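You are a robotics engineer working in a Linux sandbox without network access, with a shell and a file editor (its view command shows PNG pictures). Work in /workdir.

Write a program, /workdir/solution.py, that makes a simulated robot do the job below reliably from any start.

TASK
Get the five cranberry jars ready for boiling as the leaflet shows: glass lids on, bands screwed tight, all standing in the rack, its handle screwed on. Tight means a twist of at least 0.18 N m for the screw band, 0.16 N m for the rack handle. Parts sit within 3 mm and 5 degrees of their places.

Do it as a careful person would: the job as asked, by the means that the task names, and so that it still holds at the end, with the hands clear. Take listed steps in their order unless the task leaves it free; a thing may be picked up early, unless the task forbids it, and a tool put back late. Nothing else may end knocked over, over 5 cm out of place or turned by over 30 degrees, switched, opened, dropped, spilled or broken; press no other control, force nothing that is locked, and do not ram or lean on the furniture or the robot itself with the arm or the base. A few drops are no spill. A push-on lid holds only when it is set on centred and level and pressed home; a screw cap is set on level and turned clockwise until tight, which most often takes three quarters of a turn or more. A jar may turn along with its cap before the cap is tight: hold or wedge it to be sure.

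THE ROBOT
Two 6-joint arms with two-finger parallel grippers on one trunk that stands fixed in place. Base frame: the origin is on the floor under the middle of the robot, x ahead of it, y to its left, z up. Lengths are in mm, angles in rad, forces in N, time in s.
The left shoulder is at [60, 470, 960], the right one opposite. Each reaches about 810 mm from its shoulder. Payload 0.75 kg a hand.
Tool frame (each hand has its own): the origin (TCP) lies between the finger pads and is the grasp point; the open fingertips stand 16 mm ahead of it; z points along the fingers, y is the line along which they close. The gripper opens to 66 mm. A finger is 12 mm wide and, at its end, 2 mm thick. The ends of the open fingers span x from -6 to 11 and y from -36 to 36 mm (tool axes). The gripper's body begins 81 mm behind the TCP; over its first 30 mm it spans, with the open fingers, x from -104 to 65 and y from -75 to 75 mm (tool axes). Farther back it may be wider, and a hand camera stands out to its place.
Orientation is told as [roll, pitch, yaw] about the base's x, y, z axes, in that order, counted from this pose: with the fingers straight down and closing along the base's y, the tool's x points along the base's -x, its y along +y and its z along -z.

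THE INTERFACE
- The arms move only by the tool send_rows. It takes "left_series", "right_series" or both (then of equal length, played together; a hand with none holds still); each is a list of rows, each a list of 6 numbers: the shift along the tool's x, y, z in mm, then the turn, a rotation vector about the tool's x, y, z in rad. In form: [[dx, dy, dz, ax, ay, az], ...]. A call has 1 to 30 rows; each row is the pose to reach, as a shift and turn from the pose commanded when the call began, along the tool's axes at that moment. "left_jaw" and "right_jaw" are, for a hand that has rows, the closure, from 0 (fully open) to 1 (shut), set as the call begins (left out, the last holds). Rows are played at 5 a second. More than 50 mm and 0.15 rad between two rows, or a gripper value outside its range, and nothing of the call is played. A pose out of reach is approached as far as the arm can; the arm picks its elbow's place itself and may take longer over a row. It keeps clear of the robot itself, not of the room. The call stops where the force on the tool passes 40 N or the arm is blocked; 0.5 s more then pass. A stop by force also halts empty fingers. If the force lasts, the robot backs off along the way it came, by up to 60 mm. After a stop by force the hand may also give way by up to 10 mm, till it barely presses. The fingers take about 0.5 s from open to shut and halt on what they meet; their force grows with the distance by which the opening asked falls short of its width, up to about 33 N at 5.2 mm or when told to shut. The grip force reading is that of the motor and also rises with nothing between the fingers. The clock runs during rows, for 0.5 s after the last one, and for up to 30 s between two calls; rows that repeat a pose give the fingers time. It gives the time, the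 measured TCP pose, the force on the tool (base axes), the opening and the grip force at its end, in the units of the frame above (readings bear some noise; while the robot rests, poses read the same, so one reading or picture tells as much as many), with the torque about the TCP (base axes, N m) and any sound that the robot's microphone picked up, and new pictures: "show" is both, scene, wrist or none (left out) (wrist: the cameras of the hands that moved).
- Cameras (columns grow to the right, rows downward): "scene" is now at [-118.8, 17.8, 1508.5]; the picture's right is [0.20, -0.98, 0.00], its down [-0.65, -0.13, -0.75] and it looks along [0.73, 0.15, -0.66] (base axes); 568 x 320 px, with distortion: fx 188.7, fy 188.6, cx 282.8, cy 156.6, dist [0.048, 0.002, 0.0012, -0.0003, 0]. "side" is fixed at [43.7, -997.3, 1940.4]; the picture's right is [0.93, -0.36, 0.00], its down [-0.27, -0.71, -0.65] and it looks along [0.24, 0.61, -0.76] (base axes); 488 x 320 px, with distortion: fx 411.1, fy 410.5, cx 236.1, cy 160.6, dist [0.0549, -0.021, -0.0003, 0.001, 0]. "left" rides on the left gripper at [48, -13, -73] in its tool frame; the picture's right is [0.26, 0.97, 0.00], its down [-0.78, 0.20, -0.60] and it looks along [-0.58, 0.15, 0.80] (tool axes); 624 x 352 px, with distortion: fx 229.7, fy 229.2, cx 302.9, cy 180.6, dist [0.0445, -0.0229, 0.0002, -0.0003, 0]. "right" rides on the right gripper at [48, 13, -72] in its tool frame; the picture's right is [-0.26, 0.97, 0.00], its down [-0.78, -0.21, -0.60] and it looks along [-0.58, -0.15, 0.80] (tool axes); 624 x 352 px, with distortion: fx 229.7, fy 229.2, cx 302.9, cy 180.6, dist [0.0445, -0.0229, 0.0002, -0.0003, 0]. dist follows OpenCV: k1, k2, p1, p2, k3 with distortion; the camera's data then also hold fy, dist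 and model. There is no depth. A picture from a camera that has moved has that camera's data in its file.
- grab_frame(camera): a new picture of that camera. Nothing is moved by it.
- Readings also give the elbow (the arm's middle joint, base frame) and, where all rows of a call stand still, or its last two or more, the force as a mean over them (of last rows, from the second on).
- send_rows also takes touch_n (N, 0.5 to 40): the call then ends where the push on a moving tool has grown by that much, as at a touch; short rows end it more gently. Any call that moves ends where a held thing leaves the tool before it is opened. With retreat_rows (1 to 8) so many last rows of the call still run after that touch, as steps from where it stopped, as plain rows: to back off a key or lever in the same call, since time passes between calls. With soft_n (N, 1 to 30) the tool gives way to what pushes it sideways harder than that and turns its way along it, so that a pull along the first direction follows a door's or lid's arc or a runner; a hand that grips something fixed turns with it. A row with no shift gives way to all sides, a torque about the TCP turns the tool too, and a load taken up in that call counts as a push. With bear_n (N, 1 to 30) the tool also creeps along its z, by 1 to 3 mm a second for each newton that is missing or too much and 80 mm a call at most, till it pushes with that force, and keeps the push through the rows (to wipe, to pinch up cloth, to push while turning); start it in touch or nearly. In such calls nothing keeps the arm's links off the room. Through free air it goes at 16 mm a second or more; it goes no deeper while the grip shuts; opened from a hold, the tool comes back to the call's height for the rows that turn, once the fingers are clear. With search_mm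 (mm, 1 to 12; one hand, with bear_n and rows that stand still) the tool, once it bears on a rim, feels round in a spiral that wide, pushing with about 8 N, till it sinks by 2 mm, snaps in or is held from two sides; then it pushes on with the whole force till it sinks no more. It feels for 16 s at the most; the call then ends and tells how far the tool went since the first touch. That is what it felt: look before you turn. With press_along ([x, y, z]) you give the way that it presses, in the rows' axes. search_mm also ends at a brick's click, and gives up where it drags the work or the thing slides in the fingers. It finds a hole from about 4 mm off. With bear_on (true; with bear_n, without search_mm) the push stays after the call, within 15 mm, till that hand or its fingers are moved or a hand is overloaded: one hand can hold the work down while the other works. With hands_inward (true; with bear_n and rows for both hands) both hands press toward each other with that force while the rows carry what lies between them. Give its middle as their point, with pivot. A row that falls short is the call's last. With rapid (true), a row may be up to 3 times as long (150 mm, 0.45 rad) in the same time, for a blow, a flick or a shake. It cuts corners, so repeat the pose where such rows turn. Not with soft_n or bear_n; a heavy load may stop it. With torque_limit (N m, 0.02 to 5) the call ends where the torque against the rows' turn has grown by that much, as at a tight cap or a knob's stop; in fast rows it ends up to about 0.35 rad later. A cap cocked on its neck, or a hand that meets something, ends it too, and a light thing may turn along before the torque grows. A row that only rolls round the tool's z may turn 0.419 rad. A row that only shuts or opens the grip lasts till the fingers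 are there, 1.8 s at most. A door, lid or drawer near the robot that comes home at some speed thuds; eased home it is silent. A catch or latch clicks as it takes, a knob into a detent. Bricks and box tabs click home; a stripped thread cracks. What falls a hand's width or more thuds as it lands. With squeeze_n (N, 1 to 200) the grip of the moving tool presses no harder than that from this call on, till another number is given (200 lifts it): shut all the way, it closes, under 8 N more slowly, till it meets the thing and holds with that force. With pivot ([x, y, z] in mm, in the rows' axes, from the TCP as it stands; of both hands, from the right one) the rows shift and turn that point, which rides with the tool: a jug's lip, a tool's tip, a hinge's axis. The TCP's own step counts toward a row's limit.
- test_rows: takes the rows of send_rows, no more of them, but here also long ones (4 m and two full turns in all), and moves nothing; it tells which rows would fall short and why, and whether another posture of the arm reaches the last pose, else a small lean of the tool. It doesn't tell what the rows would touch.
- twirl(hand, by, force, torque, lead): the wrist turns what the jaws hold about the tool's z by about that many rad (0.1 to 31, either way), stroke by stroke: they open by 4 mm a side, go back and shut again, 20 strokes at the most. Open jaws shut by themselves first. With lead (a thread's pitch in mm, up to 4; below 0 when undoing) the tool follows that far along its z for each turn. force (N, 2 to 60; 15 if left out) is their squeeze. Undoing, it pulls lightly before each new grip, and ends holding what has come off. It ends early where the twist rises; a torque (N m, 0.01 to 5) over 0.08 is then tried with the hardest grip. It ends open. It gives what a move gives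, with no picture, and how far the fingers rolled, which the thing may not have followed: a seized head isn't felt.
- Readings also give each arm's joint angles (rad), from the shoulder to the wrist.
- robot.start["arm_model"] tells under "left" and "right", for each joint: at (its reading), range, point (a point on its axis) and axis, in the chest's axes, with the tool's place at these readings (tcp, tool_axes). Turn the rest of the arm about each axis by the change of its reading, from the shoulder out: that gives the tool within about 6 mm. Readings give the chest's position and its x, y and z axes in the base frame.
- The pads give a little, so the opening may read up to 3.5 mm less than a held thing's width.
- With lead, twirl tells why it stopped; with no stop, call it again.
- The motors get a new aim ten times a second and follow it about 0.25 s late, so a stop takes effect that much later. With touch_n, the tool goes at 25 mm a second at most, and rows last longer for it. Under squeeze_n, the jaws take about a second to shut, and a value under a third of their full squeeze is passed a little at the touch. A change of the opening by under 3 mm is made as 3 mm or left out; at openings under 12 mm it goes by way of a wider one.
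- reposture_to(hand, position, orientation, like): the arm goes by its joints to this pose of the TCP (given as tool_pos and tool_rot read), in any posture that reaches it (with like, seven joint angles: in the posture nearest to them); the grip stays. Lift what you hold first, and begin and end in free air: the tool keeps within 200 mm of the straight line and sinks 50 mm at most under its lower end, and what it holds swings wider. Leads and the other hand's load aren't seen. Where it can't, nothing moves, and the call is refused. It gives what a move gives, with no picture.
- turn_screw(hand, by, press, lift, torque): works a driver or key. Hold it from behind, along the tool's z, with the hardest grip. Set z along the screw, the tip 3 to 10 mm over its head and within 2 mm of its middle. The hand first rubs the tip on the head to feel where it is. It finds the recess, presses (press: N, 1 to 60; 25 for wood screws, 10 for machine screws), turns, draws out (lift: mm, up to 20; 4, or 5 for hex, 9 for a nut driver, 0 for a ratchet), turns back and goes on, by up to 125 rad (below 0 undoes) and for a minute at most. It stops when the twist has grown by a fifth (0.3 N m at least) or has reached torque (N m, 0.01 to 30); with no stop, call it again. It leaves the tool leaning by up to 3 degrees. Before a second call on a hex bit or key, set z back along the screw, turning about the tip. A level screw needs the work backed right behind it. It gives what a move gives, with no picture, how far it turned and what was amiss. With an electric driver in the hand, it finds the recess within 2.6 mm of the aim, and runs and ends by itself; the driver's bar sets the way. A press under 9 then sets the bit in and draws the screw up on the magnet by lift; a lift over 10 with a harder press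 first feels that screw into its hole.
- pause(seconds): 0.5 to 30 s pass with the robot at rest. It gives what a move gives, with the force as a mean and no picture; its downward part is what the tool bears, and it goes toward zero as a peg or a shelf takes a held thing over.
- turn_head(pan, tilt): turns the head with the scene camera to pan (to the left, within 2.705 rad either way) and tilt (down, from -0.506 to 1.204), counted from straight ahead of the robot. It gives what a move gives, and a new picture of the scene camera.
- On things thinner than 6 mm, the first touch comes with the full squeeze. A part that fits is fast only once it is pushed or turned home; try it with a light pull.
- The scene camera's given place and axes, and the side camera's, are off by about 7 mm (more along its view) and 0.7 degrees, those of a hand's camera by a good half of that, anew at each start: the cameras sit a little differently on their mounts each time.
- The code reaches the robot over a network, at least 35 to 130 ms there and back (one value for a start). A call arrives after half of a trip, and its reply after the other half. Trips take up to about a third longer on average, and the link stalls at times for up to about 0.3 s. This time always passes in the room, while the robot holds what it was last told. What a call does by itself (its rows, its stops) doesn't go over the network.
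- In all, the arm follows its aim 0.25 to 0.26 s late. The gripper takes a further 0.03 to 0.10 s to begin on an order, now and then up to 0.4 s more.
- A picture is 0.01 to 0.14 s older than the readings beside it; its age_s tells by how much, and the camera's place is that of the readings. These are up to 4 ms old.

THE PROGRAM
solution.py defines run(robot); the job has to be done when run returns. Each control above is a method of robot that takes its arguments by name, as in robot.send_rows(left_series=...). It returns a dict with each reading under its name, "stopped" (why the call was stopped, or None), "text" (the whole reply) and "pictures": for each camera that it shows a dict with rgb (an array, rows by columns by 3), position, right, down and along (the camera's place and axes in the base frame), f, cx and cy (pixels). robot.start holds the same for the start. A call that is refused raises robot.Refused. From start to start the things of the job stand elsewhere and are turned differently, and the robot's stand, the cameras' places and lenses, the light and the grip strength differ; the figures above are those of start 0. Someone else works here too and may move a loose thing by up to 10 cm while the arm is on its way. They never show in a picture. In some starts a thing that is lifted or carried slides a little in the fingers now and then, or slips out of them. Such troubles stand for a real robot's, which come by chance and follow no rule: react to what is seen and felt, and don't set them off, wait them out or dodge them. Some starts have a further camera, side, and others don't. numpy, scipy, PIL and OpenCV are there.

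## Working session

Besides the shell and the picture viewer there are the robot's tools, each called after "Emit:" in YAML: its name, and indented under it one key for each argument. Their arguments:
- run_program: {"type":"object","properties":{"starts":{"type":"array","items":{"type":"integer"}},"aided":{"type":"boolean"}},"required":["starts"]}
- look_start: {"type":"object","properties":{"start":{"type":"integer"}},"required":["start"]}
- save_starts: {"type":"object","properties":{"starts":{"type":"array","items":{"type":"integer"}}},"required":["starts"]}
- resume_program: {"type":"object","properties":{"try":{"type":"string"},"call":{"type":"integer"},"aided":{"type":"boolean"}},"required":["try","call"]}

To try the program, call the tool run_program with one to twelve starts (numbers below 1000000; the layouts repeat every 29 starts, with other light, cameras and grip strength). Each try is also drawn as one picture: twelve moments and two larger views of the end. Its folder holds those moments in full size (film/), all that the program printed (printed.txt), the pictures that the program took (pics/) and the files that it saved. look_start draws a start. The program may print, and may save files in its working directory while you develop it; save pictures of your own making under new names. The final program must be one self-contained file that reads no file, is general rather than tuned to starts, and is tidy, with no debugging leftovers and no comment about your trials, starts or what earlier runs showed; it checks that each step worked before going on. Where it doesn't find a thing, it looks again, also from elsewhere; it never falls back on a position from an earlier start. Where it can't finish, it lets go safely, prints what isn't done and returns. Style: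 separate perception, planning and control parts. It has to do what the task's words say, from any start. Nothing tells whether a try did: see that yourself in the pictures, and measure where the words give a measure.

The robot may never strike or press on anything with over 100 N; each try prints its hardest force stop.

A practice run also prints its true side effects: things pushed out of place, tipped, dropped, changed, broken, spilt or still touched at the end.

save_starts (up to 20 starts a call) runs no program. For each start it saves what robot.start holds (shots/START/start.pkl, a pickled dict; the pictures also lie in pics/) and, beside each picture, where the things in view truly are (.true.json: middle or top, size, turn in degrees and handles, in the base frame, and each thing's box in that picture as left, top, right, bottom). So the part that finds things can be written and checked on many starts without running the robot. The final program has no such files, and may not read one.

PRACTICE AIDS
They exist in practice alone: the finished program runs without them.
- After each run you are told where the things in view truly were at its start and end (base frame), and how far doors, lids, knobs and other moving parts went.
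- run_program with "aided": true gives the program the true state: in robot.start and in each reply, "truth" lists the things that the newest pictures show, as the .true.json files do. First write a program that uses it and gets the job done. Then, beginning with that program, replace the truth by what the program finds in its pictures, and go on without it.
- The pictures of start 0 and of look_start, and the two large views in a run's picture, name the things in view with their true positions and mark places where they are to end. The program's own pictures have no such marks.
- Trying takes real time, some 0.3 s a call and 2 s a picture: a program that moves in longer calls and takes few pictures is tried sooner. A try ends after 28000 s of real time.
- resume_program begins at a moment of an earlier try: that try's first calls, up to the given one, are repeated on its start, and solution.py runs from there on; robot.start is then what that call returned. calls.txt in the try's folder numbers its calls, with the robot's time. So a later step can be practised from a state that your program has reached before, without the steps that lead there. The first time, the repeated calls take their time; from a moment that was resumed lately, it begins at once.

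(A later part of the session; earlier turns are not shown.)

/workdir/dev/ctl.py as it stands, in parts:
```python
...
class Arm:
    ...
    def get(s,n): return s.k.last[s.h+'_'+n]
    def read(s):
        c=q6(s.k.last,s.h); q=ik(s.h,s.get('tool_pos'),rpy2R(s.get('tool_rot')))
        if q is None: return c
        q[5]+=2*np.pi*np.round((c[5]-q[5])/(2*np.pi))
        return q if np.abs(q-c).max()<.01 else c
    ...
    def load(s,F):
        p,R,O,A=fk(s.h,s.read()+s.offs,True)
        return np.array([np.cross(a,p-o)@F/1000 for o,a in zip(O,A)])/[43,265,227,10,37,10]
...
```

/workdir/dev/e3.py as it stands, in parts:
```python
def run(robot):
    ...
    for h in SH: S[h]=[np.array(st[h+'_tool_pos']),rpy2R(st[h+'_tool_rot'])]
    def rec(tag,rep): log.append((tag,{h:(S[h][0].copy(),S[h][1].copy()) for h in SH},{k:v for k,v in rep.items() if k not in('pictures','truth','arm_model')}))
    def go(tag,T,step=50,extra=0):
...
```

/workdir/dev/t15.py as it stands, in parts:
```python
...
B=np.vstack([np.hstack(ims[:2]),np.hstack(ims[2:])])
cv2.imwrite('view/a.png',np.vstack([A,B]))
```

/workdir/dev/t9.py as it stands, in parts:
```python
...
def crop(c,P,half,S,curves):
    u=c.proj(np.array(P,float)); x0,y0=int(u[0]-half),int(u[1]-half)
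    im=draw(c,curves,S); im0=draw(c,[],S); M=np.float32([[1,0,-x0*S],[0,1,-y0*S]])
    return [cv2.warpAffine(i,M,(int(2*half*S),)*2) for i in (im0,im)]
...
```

```bash
cd /workdir; python3 - <<'E'
import re
for s in (2,):
    L=open(f'runs/012_start{s}/trace.txt').read().split('\n'); show=False
    for l in L:
        if 'PROBE' in l or 'search' in l: show=show or 'search' in l; print(l[:200]); continue
        if re.match(r'\d+ (fine|sink|move) ',l) and not show: continue
        if 'lag' in l and 'q6' in l: print('      ',l.strip()); continue
        print(re.sub(r' rpy \[[^]]*\]','',l)[:200])
E
```

```text
start 2
8 grip l t20.3 (32) p [496.3  69.3 767.9] F [3.4, -1.9, 4.5] T [-0.02, 0.17, -0.09] w 21.0 24.8 
9 drag l t23.8 (40) p [317.   71.9 768.2] F [5.5, -4.8, -6.6] T [0.02, 0.01, -0.04] w 21.1 25.1 
10 drag l t25.6 (45) p [305.5   0.5 768.4] F [-2.7, 12.0, 2.6] T [0.02, -0.14, 0.02] w 21.1 24.7 
11 grip l t26.9 (48) p [299.5  -5.5 768.7] F [-1.3, 7.3, 1.1] T [0.04, 0.03, -0.04] w 45.8 0.0 
19 grip l t40.9 (77) p [626.  410.7 866.9] F [2.5, -0.6, 3.7] T [-0.06, 0.17, 0.06] w 32.6 24.9 
  PROBE (0, 0) from -0.8525384296109456 -0.12431749925298144 to 4.082576860881108 -0.11778941521418394 z -1.0039733689128525
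  PROBE (2, 0) from 2.661967293600183 -0.791933937235656 to 8.174084757024445 0.1773577088939919 z -1.26857558441543
  PROBE (4, 0) from 3.5868343970879395 -0.6640404069750289 to 10.511951700663982 -0.010192858103652409 z -1.2495183833106012
  PROBE (-2, 0) from -1.4189000658553717 -0.1956749393843914 to 0.46992775998404995 -0.36822732494517807 z -1.123637527125993
  PROBE (-4, 0) from -2.889884664669959 0.3118673386939316 to -1.4463648847746233 -0.9617449379242475 z -1.0419376217761283
  PROBE (0, 2) from -0.5342982991544228 2.32876192992845 to 3.0052374048450154 1.248143034003954 z -0.9065421678008079
  PROBE (0, 4) from -0.09122522659219043 3.7592900990367832 to 2.5373123191724316 4.021249214641059 z -0.6107787329813164
  PROBE (0, -2) from 0.7439690960640785 -2.698250356999107 to 3.126066569097791 -1.966677551322874 z -1.0035931016006998
  PROBE (0, -4) from -0.8295094737720992 -4.143834485737025 to 3.0669203959694173 -3.7437224465578143 z -1.310439257689609
[{'name': 'preserving rack', 'centre': [302.0, -4.0, 756.0], 'size': [208.0, 208.0, 22.0], 'yaw': -105.0, 'tilt': 0, 'foot_top_z': [745.0, 767.0]}]
79 search l t132.8 (313) p [298.1 -11.4 880.9] rpy [ 0.01 -0.02 -1.09] F [3.5, -6.0, 8.7] T [0.11, -0.2, -0.02] w 32.6 24.9 
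h: 65.9
right_grasp_force: 0.2
right_joint angles: [-0.422, -0.483, 0.0, 2.059, -0.066, 1.567, -0.412]
right_elbow: [-19.0, -434.0, 1253.1]
left joints allow a turn about the tool's z of: [3.142, -2.793]
the left tool went since the first touch: [-4.3, 4.1, -0.6]
chest position: [-0.1, 0.0, 960.3]
chest axes: [[1.0, 0.0, 0.0001], [0.0, 1.0, 0.0], [-0.0001, 0.0, 1.0]]
head pan, tilt: [0.098, 0.901] [-1.96 -6.2  -1.99]
80 unload l t133.9 (316) p [294.7 -11.3 881. ] F [0.5, -0.8, -1.3] T [-0.04, -0.01, -0.07] w 32.6 25.2 
       lag [ 6. 21. 17. -2. -2.  2.] q6 0.128
81 grip l t135.3 (321) p [290.7 -12.8 879.5] F [0.9, -1.9, 0.0] T [-0.09, -0.13, 0.0] w 59.7 0.0 
82 back l t137.5 (327) p [289.8 -12.1 878.6] F [0.7, -2.1, -1.8] T [-0.05, -0.08, 0.05] w 59.7 0.1 
       lag [ 7. 20. 23. -0. -3. 10.] q6 -2.662
83 grip l t139.1 (329) p [290.  -12.  878.9] F [2.3, -1.7, -2.0] T [-0.04, 0.01, -0.04] w 0.0 19.5 
84 press l t140.2 (331) p [288.6 -10.5 875.6] F [1.6, -1.2, 1.5] T [0.04, 0.01, -0.01] w 0.0 19.1 
       lag [  8.  -1.  22.  -1. -10.  13.] q6 -2.666
85 roll l t141.6 (333) p [287.8  -9.2 873.2] F [0.2, -0.8, 0.4] T [0.06, 0.01, -0.06] w 0.0 19.4 
       lag [ 8.  4. 22. -1. -4. -3.] q6 -1.881
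86 roll l t143.2 (336) p [287.8  -9.5 873. ] F [-1.9, 3.5, 0.9] T [-0.08, -0.01, -0.06] w 0.0 19.3 
       lag [ 8.  5. 20. -0. -4.  3.] q6 -1.075
87 roll l t144.6 (339) p [287.4  -8.7 872.8] F [-1.4, 3.0, 1.1] T [0.04, 0.02, -0.09] w 0.0 19.2 
       lag [ 8.  6. 20.  1.  0. -1.] q6 -0.279
88 roll l t146.1 (342) p [287.2  -8.4 872.5] F [-2.7, 4.0, 0.1] T [0.04, 0.0, -0.04] w 0.0 20.0 
       lag [ 7.  7. 19.  2.  3. -1.] q6 0.520
89 roll l t147.5 (344) p [287.7  -9.6 872.3] F [-0.9, 3.4, 0.2] T [-0.07, -0.01, -0.13] w 0.0 19.6 
       lag [ 8.  8. 17.  0. -1.  1.] q6 1.323
90 roll l t148.9 (347) p [287.3  -9.3 872.2] F [-0.8, 3.6, -0.3] T [-0.08, -0.02, -0.05] w 0.0 19.0 
       lag [ 8.  8. 17.  0.  0.  0.] q6 2.122
91 roll l t150.4 (349) p [287.7  -9.9 872.1] F [0.2, -0.1, 1.0] T [0.08, -0.02, -0.08] w 0.0 19.4 
       lag [ 8.  8. 19.  2. -5. -5.] q6 2.917
[{'name': 'preserving rack', 'centre': [302.0, -4.0, 756.0], 'size': [208.0, 208.0, 22.0], 'yaw': -105.0, 'tilt': 0, 'foot_top_z': [745.0, 767.0]}]
93 unload l t151.6 (353) p [285.8  -9.8 872.3] F [1.7, -3.3, -0.4] T [0.06, -0.01, 0.02] w 0.0 20.2 
       lag [ 3. 27.  7.  0.  7.  9.] q6 2.926
94 grip l t153.0 (356) p [284.6 -10.7 872.3] F [1.1, -2.7, -1.7] T [0.04, -0.05, -0.02] w 59.4 0.0 
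95 back l t155.1 (359) p [284.8 -10.9 872. ] F [2.2, -7.0, 0.7] T [0.07, 0.05, 0.04] w 59.4 0.1 
       lag [ 4. 26.  9. -2.  3. 21.] q6 0.140
96 back l t157.1 (362) p [284.2 -10.  869.7] F [3.8, -7.5, -1.0] T [0.08, -0.01, -0.01] w 59.4 0.0 
       lag [ 4. 25. 19. -1. -5. 22.] q6 -2.659
97 grip l t158.8 (365) p [283.6  -9.6 870. ] F [0.7, -1.3, -1.3] T [-0.02, -0.04, 0.08] w 0.0 19.6 
98 press l t159.8 (366) p [283.3  -8.8 868.7] F [0.9, -1.2, 1.0] T [-0.04, -0.02, 0.0] w 0.0 19.6 
       lag [  4.   3.  15.  -2. -11.  22.] q6 -2.671
99 roll l t161.2 (369) p [282.7  -7.9 866.9] F [0.2, -0.1, 0.1] T [0.01, -0.04, -0.04] w 0.0 19.7 
       lag [ 4.  5. 17. -2. -9.  8.] q6 -1.885
100 roll l t162.7 (372) p [282.   -6.2 864.9] F [-2.0, 6.0, -1.1] T [-0.06, 0.0, -0.03] w 0.0 19.3 
       lag [ 3.  7. 20. -1. -6.  9.] q6 -1.084
101 roll l t164.1 (374) p [282.4  -7.2 864.5] F [0.9, -3.1, 1.0] T [0.07, -0.01, -0.05] w 0.0 20.0 
       lag [  4.   8.  19.  -2. -11.   8.] q6 -0.286
102 roll l t165.6 (376) p [282.5  -6.7 864.4] F [0.2, -0.5, -0.5] T [-0.07, -0.01, -0.06] w 0.0 19.4 
       lag [ 4.  9. 18. -4. -8. 16.] q6 0.523
103 roll l t167.0 (378) p [282.2  -6.  863.7] F [2.1, -2.1, 0.3] T [-0.02, 0.02, -0.07] w 0.0 19.7 
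       lag [ 4.  8. 22. -4. -9. 13.] q6 1.320
104 roll l t168.6 (380) p [281.6  -6.6 863.3] F [-0.5, -1.1, 0.5] T [0.06, 0.0, -0.07] w 0.0 19.2 
       lag [ 4. 11. 19. -1. -7. 11.] q6 2.118
105 roll l t170.1 (383) p [281.3  -5.8 863.2] F [-2.2, 4.6, 1.4] T [-0.03, 0.02, -0.08] w 0.0 19.4 
       lag [ 5. 11. 19. -2. -3. 11.] q6 2.918
[{'name': 'preserving rack', 'centre': [302.0, -4.0, 756.0], 'size': [208.0, 208.0, 22.0], 'yaw': -105.0, 'tilt': 0, 'foot_top_z': [745.0, 767.0]}]
107 unload l t171.3 (386) p [281.2  -5.7 861.9] F [4.1, -5.9, -0.5] T [0.02, 0.04, -0.03] w 0.0 19.3 
       lag [ 1. 25. 15. -3. -8. 17.] q6 2.935
108 grip l t172.7 (389) p [280.6  -6.2 862.1] F [2.2, -5.3, -0.5] T [0.05, -0.01, -0.04] w 59.0 0.0 
109 back l t174.8 (392) p [279.9  -5.1 862.2] F [1.0, -1.5, -0.9] T [-0.02, 0.05, 0.04] w 59.0 0.0 
       lag [ 2. 22. 20. -4. -7. 37.] q6 0.156
110 back l t176.8 (395) p [280.4  -5.1 862.5] F [1.3, -1.9, -1.1] T [0.04, 0.04, 0.06] w 59.0 0.0 
       lag [ 2. 22. 20. -5. -8. 34.] q6 -2.648
111 grip l t178.5 (397) p [280.5  -5.7 862.6] F [2.7, -4.8, -0.9] T [0.08, -0.04, 0.05] w 0.0 18.0 
112 press l t179.5 (399) p [279.   -3.1 858.8] F [1.0, 0.8, 1.8] T [-0.03, -0.06, 0.06] w 0.0 18.1 
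       lag [ 2.  3. 20. -6. -9. 34.] q6 -2.657
113 roll l t180.9 (401) p [277.8  -2.3 857.3] F [-1.4, 2.4, -0.2] T [-0.04, -0.08, -0.08] w 0.0 17.9 
       lag [ 3.  4. 23. -4. -9. 17.] q6 -1.874
114 roll l t182.4 (404) p [278.   -2.1 857.2] F [-0.8, 1.7, 0.0] T [-0.02, -0.01, -0.05] w 0.0 18.3 
       lag [  2.   3.  24.  -3. -10.  19.] q6 -1.072
115 roll l t183.9 (406) p [277.9  -1.8 857.1] F [-0.2, 2.1, 0.7] T [-0.07, -0.02, -0.02] w 0.0 18.1 
       lag [ 2.  3. 25. -5. -8. 22.] q6 -0.269
116 roll l t185.4 (408) p [277.6  -1.6 857.2] F [-0.4, 2.3, -0.5] T [-0.01, -0.03, -0.05] w 0.0 17.8 
       lag [ 3.  3. 24. -5. -7. 18.] q6 0.527
117 roll l t186.8 (411) p [277.4  -1.2 856.9] F [-2.2, 5.7, -0.5] T [-0.09, 0.03, -0.03] w 0.0 18.1 
       lag [ 3.  4. 23. -6. -3. 26.] q6 1.335
118 roll l t188.2 (413) p [277.6  -2.8 856.4] F [1.5, -2.7, 0.5] T [-0.04, 0.01, -0.05] w 0.0 18.0 
       lag [  3.   4.  25.  -4. -13.  17.] q6 2.126
119 roll l t189.7 (416) p [277.5  -2.4 856.3] F [-1.5, 2.9, 0.3] T [-0.05, -0.04, -0.08] w 0.0 18.2 
       lag [ 3.  6. 23. -4. -9. 18.] q6 2.927
[{'name': 'preserving rack', 'centre': [302.0, -4.0, 756.0], 'size': [208.0, 208.0, 22.0], 'yaw': -105.0, 'tilt': 0, 'foot_top_z': [745.0, 767.0]}]
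121 unload l t191.1 (419) p [278.   -1.9 854.8] F [4.6, -5.8, 0.1] T [0.04, 0.07, -0.09] w 0.0 18.3 
       lag [-0. 26. 14. -2. -6. 24.] q6 2.952
122 grip l t192.5 (421) p [276.7  -0.4 852.9] F [1.8, -1.5, -2.2] T [0.0, -0.03, -0.06] w 59.2 0.0 
123 move l t194.0 (426) p [275.3   0.8 916.7] F [-0.5, 0.1, -2.3] T [-0.08, 0.03, -0.05] w 59.2 0.0 
```

View /workdir/runs/012_start1/film.png

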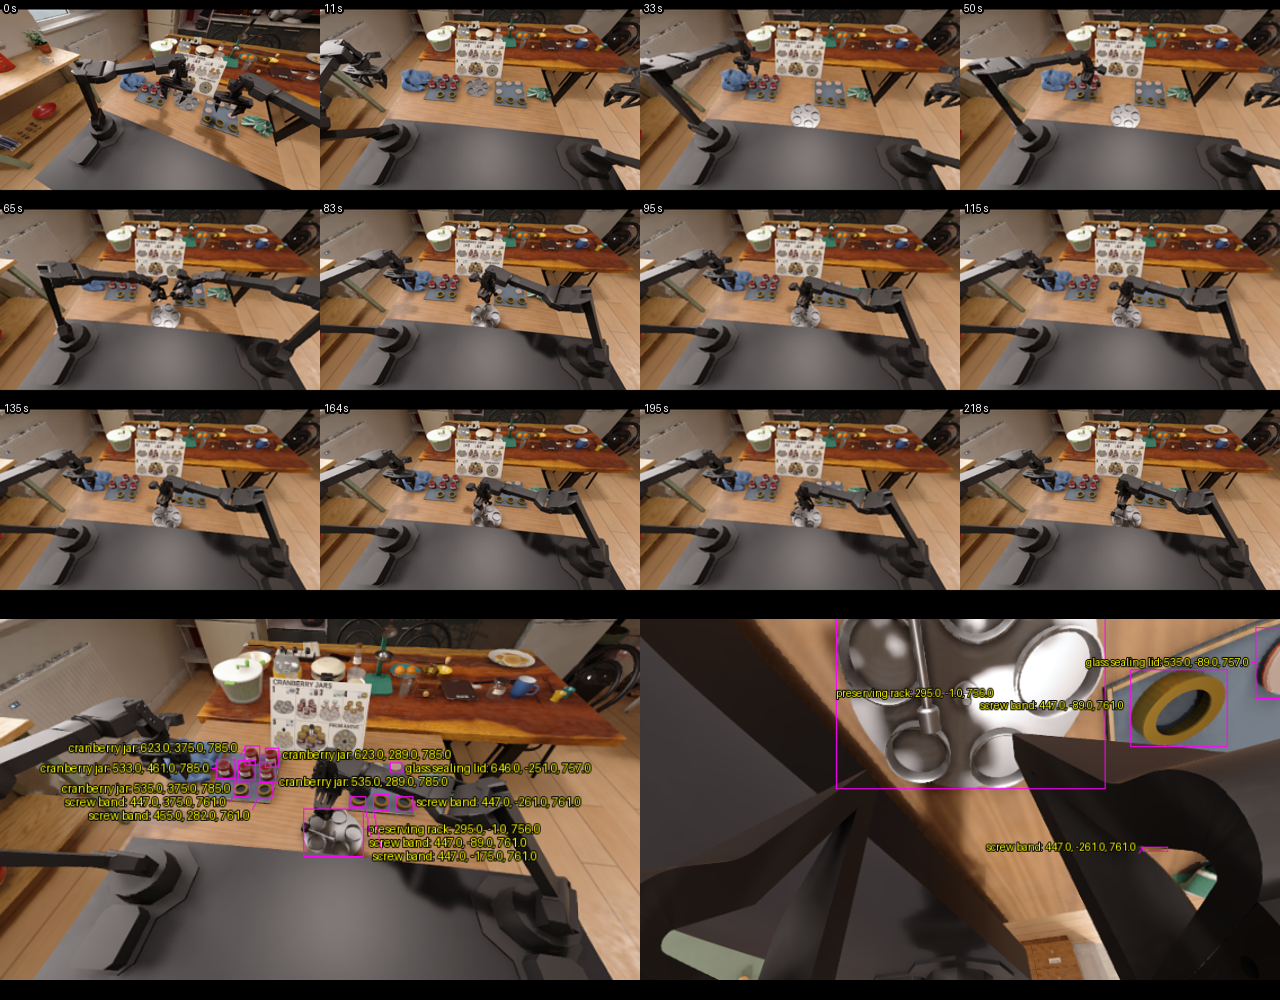

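```bash
cd /workdir; cat > dev/lp.py <<'E'
"""lp.py run out [idx...] : montage of logged pictures"""
import sys,pickle,cv2,numpy as np,argparse
a=argparse.ArgumentParser(); a.add_argument('run'); a.add_argument('idx',nargs='*'); a.add_argument('-c',type=int,default=3); a.add_argument('-s',type=float,default=.75); a.add_argument('-o',default='view/a.png'); a.add_argument('--crop',type=int,nargs=4); a.add_argument('-l',action='store_true'); a=a.parse_args()
L=pickle.load(open(f'runs/{a.run}/log.pkl','rb')); P=[(i,e[0],c,p) for i,e in enumerate(L) for c,p in (e[-1].get('pictures') or {}).items()]
if a.l or not a.idx: print(' '.join(f'{i}{c[0]}:{t}' for i,t,c,p in P)); sys.exit()
ims=[]
for i,t,c,p in P:
    if str(i)+c[0] in a.idx or (str(i) in a.idx and c in('left','right')):
        im=p['rgb'][...,::-1]
        if c in('left','right'): im=im[::-1,::-1]
        im=cv2.resize(im,(624,352))
        if a.crop: im=im[a.crop[1]:a.crop[3],a.crop[0]:a.crop[2]]
        im=cv2.resize(im,None,fx=a.s,fy=a.s,interpolation=cv2.INTER_AREA if a.s<1 else cv2.INTER_CUBIC); cv2.putText(im,f'{i}{c[0]} {t}',(5,18),0,.55,(0,255,255),1); ims.append(im)
while len(ims)%a.c: ims.append(ims[0]*0)
cv2.imwrite(a.o,np.vstack([np.hstack(ims[i:i+a.c]) for i in range(0,len(ims),a.c)]))
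E
python3 dev/lp.py 012_start2; python3 dev/lp.py 012_start1; grep -n -E "PROBE|knob|axis|^foot| grip | search " runs/012_start1/trace.txt | cut -c1-200 | head -24
```

```text
0s:start 0r:start 0l:start 0s:start 1s:head 4s:truth 6l:move 12l:move 14l:move 15l:move 19l:grip 21l:move 22s:move 22l:move 23l:move 74l:move 79s:search 79l:search 81s:grip 81l:grip 82l:back 92l:stroke 106l:stroke 120l:stroke 123s:move 123l:move
0s:start 0r:start 0l:start 0s:start 1s:head 4s:truth 6l:move 12l:move 14l:move 15l:move 19l:grip 20l:move 22s:move 22l:move 24r:move 25r:move 28s:grip 28r:grip 29l:ho 34s:move 34r:move 35r:move 87r:move 92s:search 92r:search 94s:grip 94r:grip 95r:back 105r:stroke 119r:stroke 133r:stroke 136s:move 136r:move
7:8 grip l t20.4 (33) p [571.3  94.6 767. ] rpy [-0.02 -0.26 -0.63] F [-6.9, 4.4, 2.0] T [-0.01, -0.08, 0.03] w 21.4 32.6 
10:11 grip l t27.8 (51) p [299.6  -3.1 766.3] rpy [ 0.    0.01 -1.11] F [-0.5, 7.9, 3.5] T [-0.02, 0.1, -0.05] w 45.5 0.1 
18:19 grip l t44.9 (103) p [594.1 484.  769.6] rpy [ 0.01  0.   -1.47] F [0.7, 0.1, 0.9] T [0.05, 0.09, -0.01] w 4.6 33.0 
19:knob in hand [-59.16  -0.84   1.38]
23:axis [ 0.01  0.71 -0.7 ] [ 0.    0.71 -0.71]
29:28 grip r t67.0 (180) p [332.  -32.2 966.5] rpy [-0.02 -0.78  1.59] F [-1.3, -2.9, 1.2] T [-0.01, 0.15, 0.08] w 32.0 32.6 
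30:foot [  1.29   0.38 118.88]
31:30 grip l t68.2 (185) p [335.1  12.4 920.8] rpy [ 0.02 -0.79 -1.59] F [0.8, 0.2, 0.1] T [0.07, 0.07, -0.02] w 46.5 0.0 
41:  PROBE (0, 0) from 0.6631464965035966 0.07891192304528546 to 8.802789212357066 0.1632604416674202 z 7.028261326220559
48:  PROBE (2, 0) from -0.5939981874465952 2.160029441756572 to 0.16077824887709985 1.2371268623153906 z -1.4117928054762388
55:  PROBE (4, 0) from 4.058951798952892 1.2006394173190342 to 12.884154442555198 0.9670961073383351 z 6.623322875192116
62:  PROBE (-2, 0) from -2.040848051260854 -1.8293809055086114 to -0.44878977672496817 -0.9852567704981341 z -1.2350937094171286
69:  PROBE (-4, 0) from -2.988274026824239 -0.43650693579691857 to 3.065710587813376 -0.5502083122708988 z 6.845854854464733
76:  PROBE (0, 2) from -1.574360888565207 2.4428969399072074 to 2.5617037234230082 2.2505954946879343 z -1.373996436082507
83:  PROBE (0, 4) from -1.0634695003508754 3.542517027271676 to 5.381465645915434 3.0978879863464224 z -1.5413189630220359
90:  PROBE (0, -2) from -1.005049696903152 -2.8494387707722066 to 9.65268695051492 -2.8122614548981746 z 5.316309809033669
95:  PROBE (0, -4) from -0.404514865396027 -4.091548791163078 to 5.06337211784272 -3.9794321120397305 z 5.368565677992592
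103:92 search r t161.6 (437) p [304.3  20.6 883.4] rpy [ 0.01 -0.01  1.08] F [0.1, -7.0, 9.1] T [-0.31, -0.2, 0.06] w 32.2 33.3 
115:94 grip r t163.9 (444) p [292.9  30.4 883.3] rpy [ 0.02 -0.02  1.1 ] F [1.8, 3.6, 1.4] T [-0.08, 0.0, 0.08] w 59.1 0.0 
118:96 grip r t167.3 (451) p [291.8  29.9 883.2] rpy [-0.03  0.   -2.39] F [-3.0, -6.1, 0.2] T [0.02, -0.07, -0.06] w 0.0 20.0 
138:107 grip r t180.2 (473) p [290.7  25.4 869.5] rpy [-0.03 -0.01 -1.71] F [-2.2, -4.9, 0.2] T [-0.03, 0.06, 0.06] w 59.3 0.1 
143:110 grip r t185.6 (482) p [291.2  27.1 871.3] rpy [-0.01 -0.02 -2.4 ] F [-1.8, -3.5, 0.2] T [0.03, 0.03, -0.02] w 0.0 23.0 
163:121 grip r t198.5 (505) p [290.4  22.6 856.5] rpy [-0.03 -0.04 -1.74] F [0.1, -2.0, -0.1] T [-0.03, 0.02, 0.11] w 59.3 0.0 
168:124 grip r t204.0 (512) p [290.3  24.  857.5] rpy [ 0.   -0.04 -2.42] F [-1.0, -2.1, -1.1] T [0.06, -0.05, -0.01] w 0.0 23.2 
```

```bash
cd /workdir; python3 dev/lp.py 012_start2 15 19 21 23 74 79 81 82 92 -o view/a.png; python3 dev/lp.py 012_start1 15 19 22 24 25 28 29 34 35 87 92 94 -o view/b.png; sed -n 34,62p runs/012_start1/trace.txt | cut -c1-180
```

```text
33 move l t77.5 (208) p [ 299.1  450.5 1000.5] rpy [ 0.  0. -0.] F [2.6, -0.2, 1.1] T [-0.04, -0.06, -0.07] w 46.5 0.0 
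34 move r t83.3 (225) p [299.5   7.  951.6] rpy [ 0.01 -0.    1.1 ] F [-3.0, -8.6, 0.1] T [0.05, 0.01, 0.06] w 32.0 32.4 
35 move r t84.7 (230) p [301.9   8.4 911.8] rpy [0.  0.  1.1] F [1.3, 0.5, 1.0] T [-0.01, 0.08, -0.04] w 32.0 33.3 
36 move r t85.4 (232) p [301.5   8.3 902.8] rpy [-0.01  0.    1.11] F [-0.5, 0.1, 0.7] T [-0.02, 0.05, -0.08] w 32.0 32.6 
37 sink r t86.6 (235) p [301.3   9.8 893.1] rpy [-0.    0.    1.11] F [1.0, -0.8, 7.9] T [-0.25, -0.05, -0.06] w 32.0 32.4 
38 fine r t87.5 (238) p [301.1   9.4 893.1] rpy [-0.    0.01  1.11] F [0.4, -0.3, 7.2] T [0.04, -0.14, 0.04] w 32.0 32.4 
39 sink r t89.5 (242) p [303.5  14.3 892.9] rpy [-0.   -0.02  1.11] F [-1.2, -4.0, 17.6] T [-0.19, 0.03, 0.04] w 32.0 32.8 
  PROBE (0, 0) from 0.6631464965035966 0.07891192304528546 to 8.802789212357066 0.1632604416674202 z 7.028261326220559
40 sink r t90.2 (245) p [303.7  14.8 892.9] rpy [-0.   -0.02  1.11] F [2.3, 3.8, 13.0] T [-0.11, 0.07, 0.05] w 32.0 32.4 
41 move r t91.0 (248) p [301.2   8.4 892.8] rpy [0.   0.02 1.1 ] F [-1.5, -2.6, -0.1] T [0.06, -0.03, 0.05] w 32.0 32.7 
42 sink r t91.8 (250) p [300.   10.  884.5] rpy [0.01 0.02 1.1 ] F [-2.4, -3.2, 5.8] T [-0.13, 0.16, 0.09] w 32.0 32.7 
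43 fine r t92.7 (253) p [300.1  10.1 884.5] rpy [0.   0.02 1.1 ] F [-3.1, -5.9, 6.3] T [0.02, 0.36, -0.06] w 32.0 33.5 
44 fine r t93.7 (256) p [300.2  10.3 884.5] rpy [0.   0.02 1.1 ] F [-3.3, -6.0, 9.2] T [-0.14, 0.49, 0.0] w 32.0 32.7 
45 sink r t95.2 (260) p [300.6  10.7 884.4] rpy [-0.    0.02  1.1 ] F [-10.1, -15.2, 16.3] T [-0.11, 0.33, -0.03] w 32.0 33.1 
  PROBE (2, 0) from -0.5939981874465952 2.160029441756572 to 0.16077824887709985 1.2371268623153906 z -1.4117928054762388
46 sink r t96.2 (263) p [300.5  10.5 884.6] rpy [-0.    0.02  1.1 ] F [-2.0, -0.3, 0.0] T [0.03, 0.2, -0.04] w 32.0 33.0 
47 move r t96.9 (265) p [302.6   8.5 886.1] rpy [-0.01  0.02  1.1 ] F [-2.1, -1.5, -4.5] T [0.12, 0.02, -0.05] w 32.0 32.7 
48 sink r t97.9 (268) p [305.3  14.2 898.6] rpy [-0.01 -0.02  1.11] F [-0.6, 1.9, -1.3] T [-0.06, -0.05, -0.07] w 32.0 32.6 
49 fine r t98.8 (270) p [303.6  11.8 899.5] rpy [-0.   -0.01  1.11] F [3.0, 4.3, 0.4] T [0.06, -0.06, 0.04] w 32.0 33.4 
50 fine r t99.8 (273) p [302.1  11.5 899.8] rpy [ 0.01 -0.    1.11] F [0.3, 3.4, -0.1] T [0.05, -0.02, 0.02] w 32.0 32.9 
51 sink r t102.2 (278) p [305.3  17.3 892.5] rpy [ 0.01 -0.02  1.11] F [-3.2, -2.2, 11.5] T [-0.11, 0.23, 0.02] w 32.0 33.4 
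  PROBE (4, 0) from 4.058951798952892 1.2006394173190342 to 12.884154442555198 0.9670961073383351 z 6.623322875192116
52 sink r t102.9 (281) p [305.4  17.5 892.6] rpy [ 0.01 -0.02  1.11] F [-0.4, 1.0, 4.0] T [0.15, 0.03, 0.02] w 32.0 33.0 
53 move r t103.7 (283) p [302.1   5.3 890. ] rpy [-0.01  0.01  1.11] F [5.6, 8.8, 0.1] T [0.12, -0.1, 0.05] w 32.0 32.9 
54 sink r t104.4 (285) p [301.1   3.3 889.4] rpy [-0.    0.02  1.1 ] F [0.2, -1.4, 0.0] T [-0.03, -0.24, -0.01] w 32.0 33.5 
55 fine r t105.4 (288) p [302.7   5.9 889.5] rpy [0.01 0.01 1.1 ] F [3.0, 4.7, 1.0] T [-0.22, -0.17, 0.01] w 32.0 32.5 
56 fine r t106.3 (290) p [302.7   5.9 889.6] rpy [0.01 0.01 1.1 ] F [3.3, 2.1, 1.4] T [-0.25, -0.17, 0.05] w 32.0 33.3 
57 sink r t108.1 (295) p [303.4   7.3 884.6] rpy [0.01 0.01 1.09] F [-1.6, -6.6, 13.9] T [-0.2, -0.22, 0.03] w 32.0 33.0 
  PROBE (-2, 0) from -2.040848051260854 -1.8293809055086114 to -0.44878977672496817 -0.9852567704981341 z -1.2350937094171286
```

View /workdir/view/a.png

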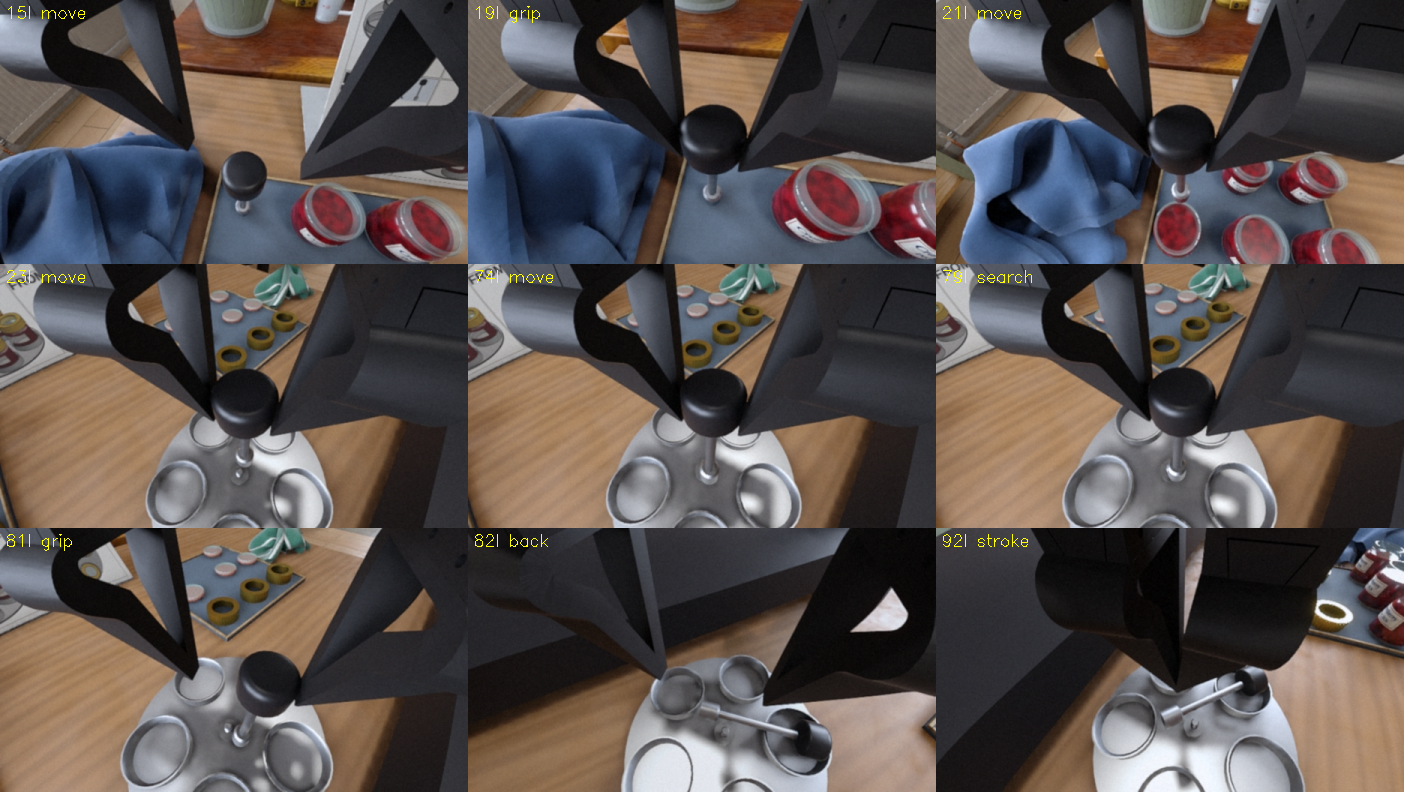

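View /workdir/view/b.png

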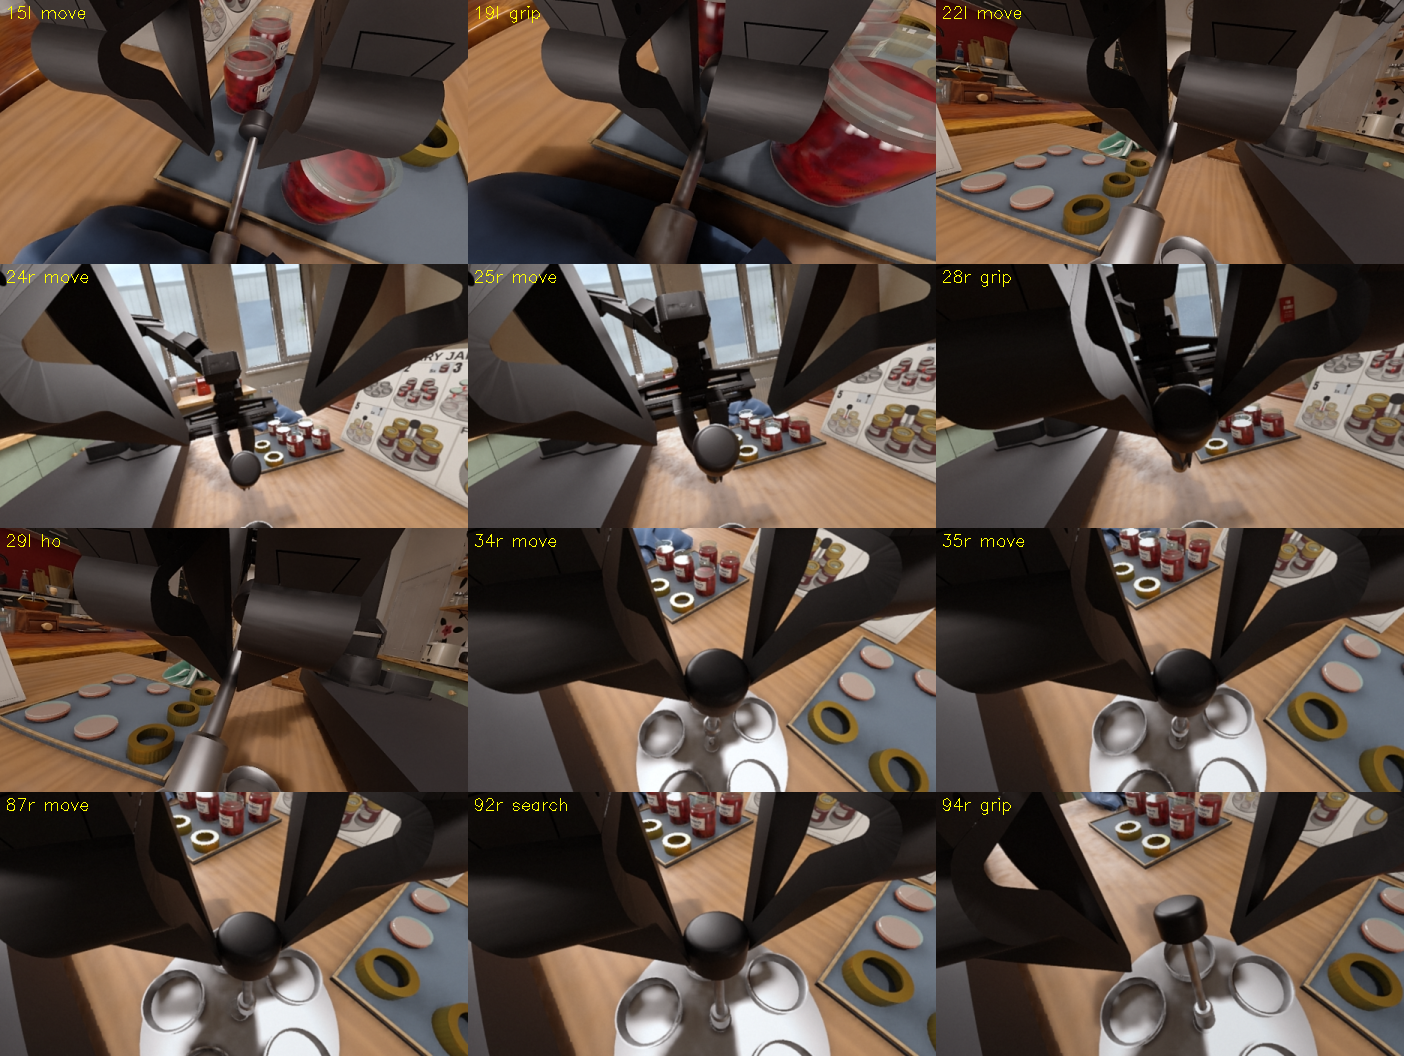

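```bash
cd /workdir; python3 dev/lp.py 012_start2 19 23 74 79 81 82 -o view/a.png --crop 280 220 380 320 -s 4.5 -c 3;  python3 dev/lp.py 012_start1 34 35 87 92 94 95 -o view/b.png --crop 280 240 380 340 -s 4.5 -c 3; python3 -c "
import cv2,numpy as np
cv2.imwrite('view/a.png',cv2.resize(np.vstack([cv2.imread('view/a.png'),cv2.imread('view/b.png')]),None,fx=.75,fy=.75))"; grep -A6 -E "^2[3-9] " runs/012_start2/trace.txt | cut -c1-170 | head -30
```

```text
23 move l t50.0 (103) p [303.1  -7.7 908.5] rpy [-0.   -0.   -1.09] F [0.6, -0.2, 0.4] T [0.08, 0.02, -0.04] w 32.6 25.2 
24 move l t50.8 (105) p [302.3  -6.4 899.5] rpy [ 0.   0.  -1.1] F [0.8, -0.8, 0.9] T [0.03, 0.03, 0.07] w 32.6 24.6 
25 sink l t52.1 (107) p [301.8  -6.7 884.8] rpy [ 0.    0.01 -1.1 ] F [-0.2, -1.1, 0.9] T [0.05, -0.03, 0.04] w 32.6 24.9 
26 fine l t53.1 (109) p [301.8  -6.5 882.9] rpy [ 0.    0.01 -1.1 ] F [-1.5, 2.8, 0.1] T [-0.05, -0.03, 0.05] w 32.6 25.2 
27 fine l t54.2 (111) p [302.1  -6.9 882.1] rpy [ 0.    0.01 -1.1 ] F [-0.4, 0.7, 2.7] T [0.18, 0.08, 0.06] w 32.6 25.6 
28 sink l t55.8 (116) p [303.6  -9.7 881.9] rpy [ 0.  -0.  -1.1] F [-2.1, 5.2, 8.8] T [0.19, 0.01, 0.06] w 32.6 24.7 
  PROBE (0, 0) from -0.8525384296109456 -0.12431749925298144 to 4.082576860881108 -0.11778941521418394 z -1.0039733689128525
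29 sink l t56.9 (118) p [302.2  -7.7 881.9] rpy [ 0.    0.01 -1.1 ] F [2.7, -4.9, -1.7] T [-0.04, -0.04, 0.04] w 32.6 24.8 
30 move l t57.7 (120) p [301.2  -5.6 893.2] rpy [ 0.    0.01 -1.1 ] F [0.6, -1.6, -2.8] T [-0.01, -0.07, 0.03] w 32.6 24.8 
31 sink l t58.7 (122) p [303.7  -8.3 890.3] rpy [ 0.  -0.  -1.1] F [-1.9, 3.6, -1.2] T [0.05, 0.05, 0.04] w 32.6 24.9 
32 fine l t59.8 (125) p [303.   -7.9 888.4] rpy [-0.    0.01 -1.1 ] F [-3.8, 6.8, -1.8] T [-0.06, -0.07, 0.03] w 32.6 24.9 
33 fine l t60.9 (128) p [303.2  -9.1 888.5] rpy [-0.   0.  -1.1] F [-2.3, 4.2, -0.5] T [0.09, -0.05, 0.06] w 32.6 25.1 
34 sink l t63.0 (132) p [305.6 -12.5 881.7] rpy [-0.   -0.01 -1.1 ] F [-1.8, 2.7, 7.8] T [0.12, 0.11, -0.02] w 32.6 24.8 
  PROBE (2, 0) from 2.661967293600183 -0.791933937235656 to 8.174084757024445 0.1773577088939919 z -1.26857558441543
```

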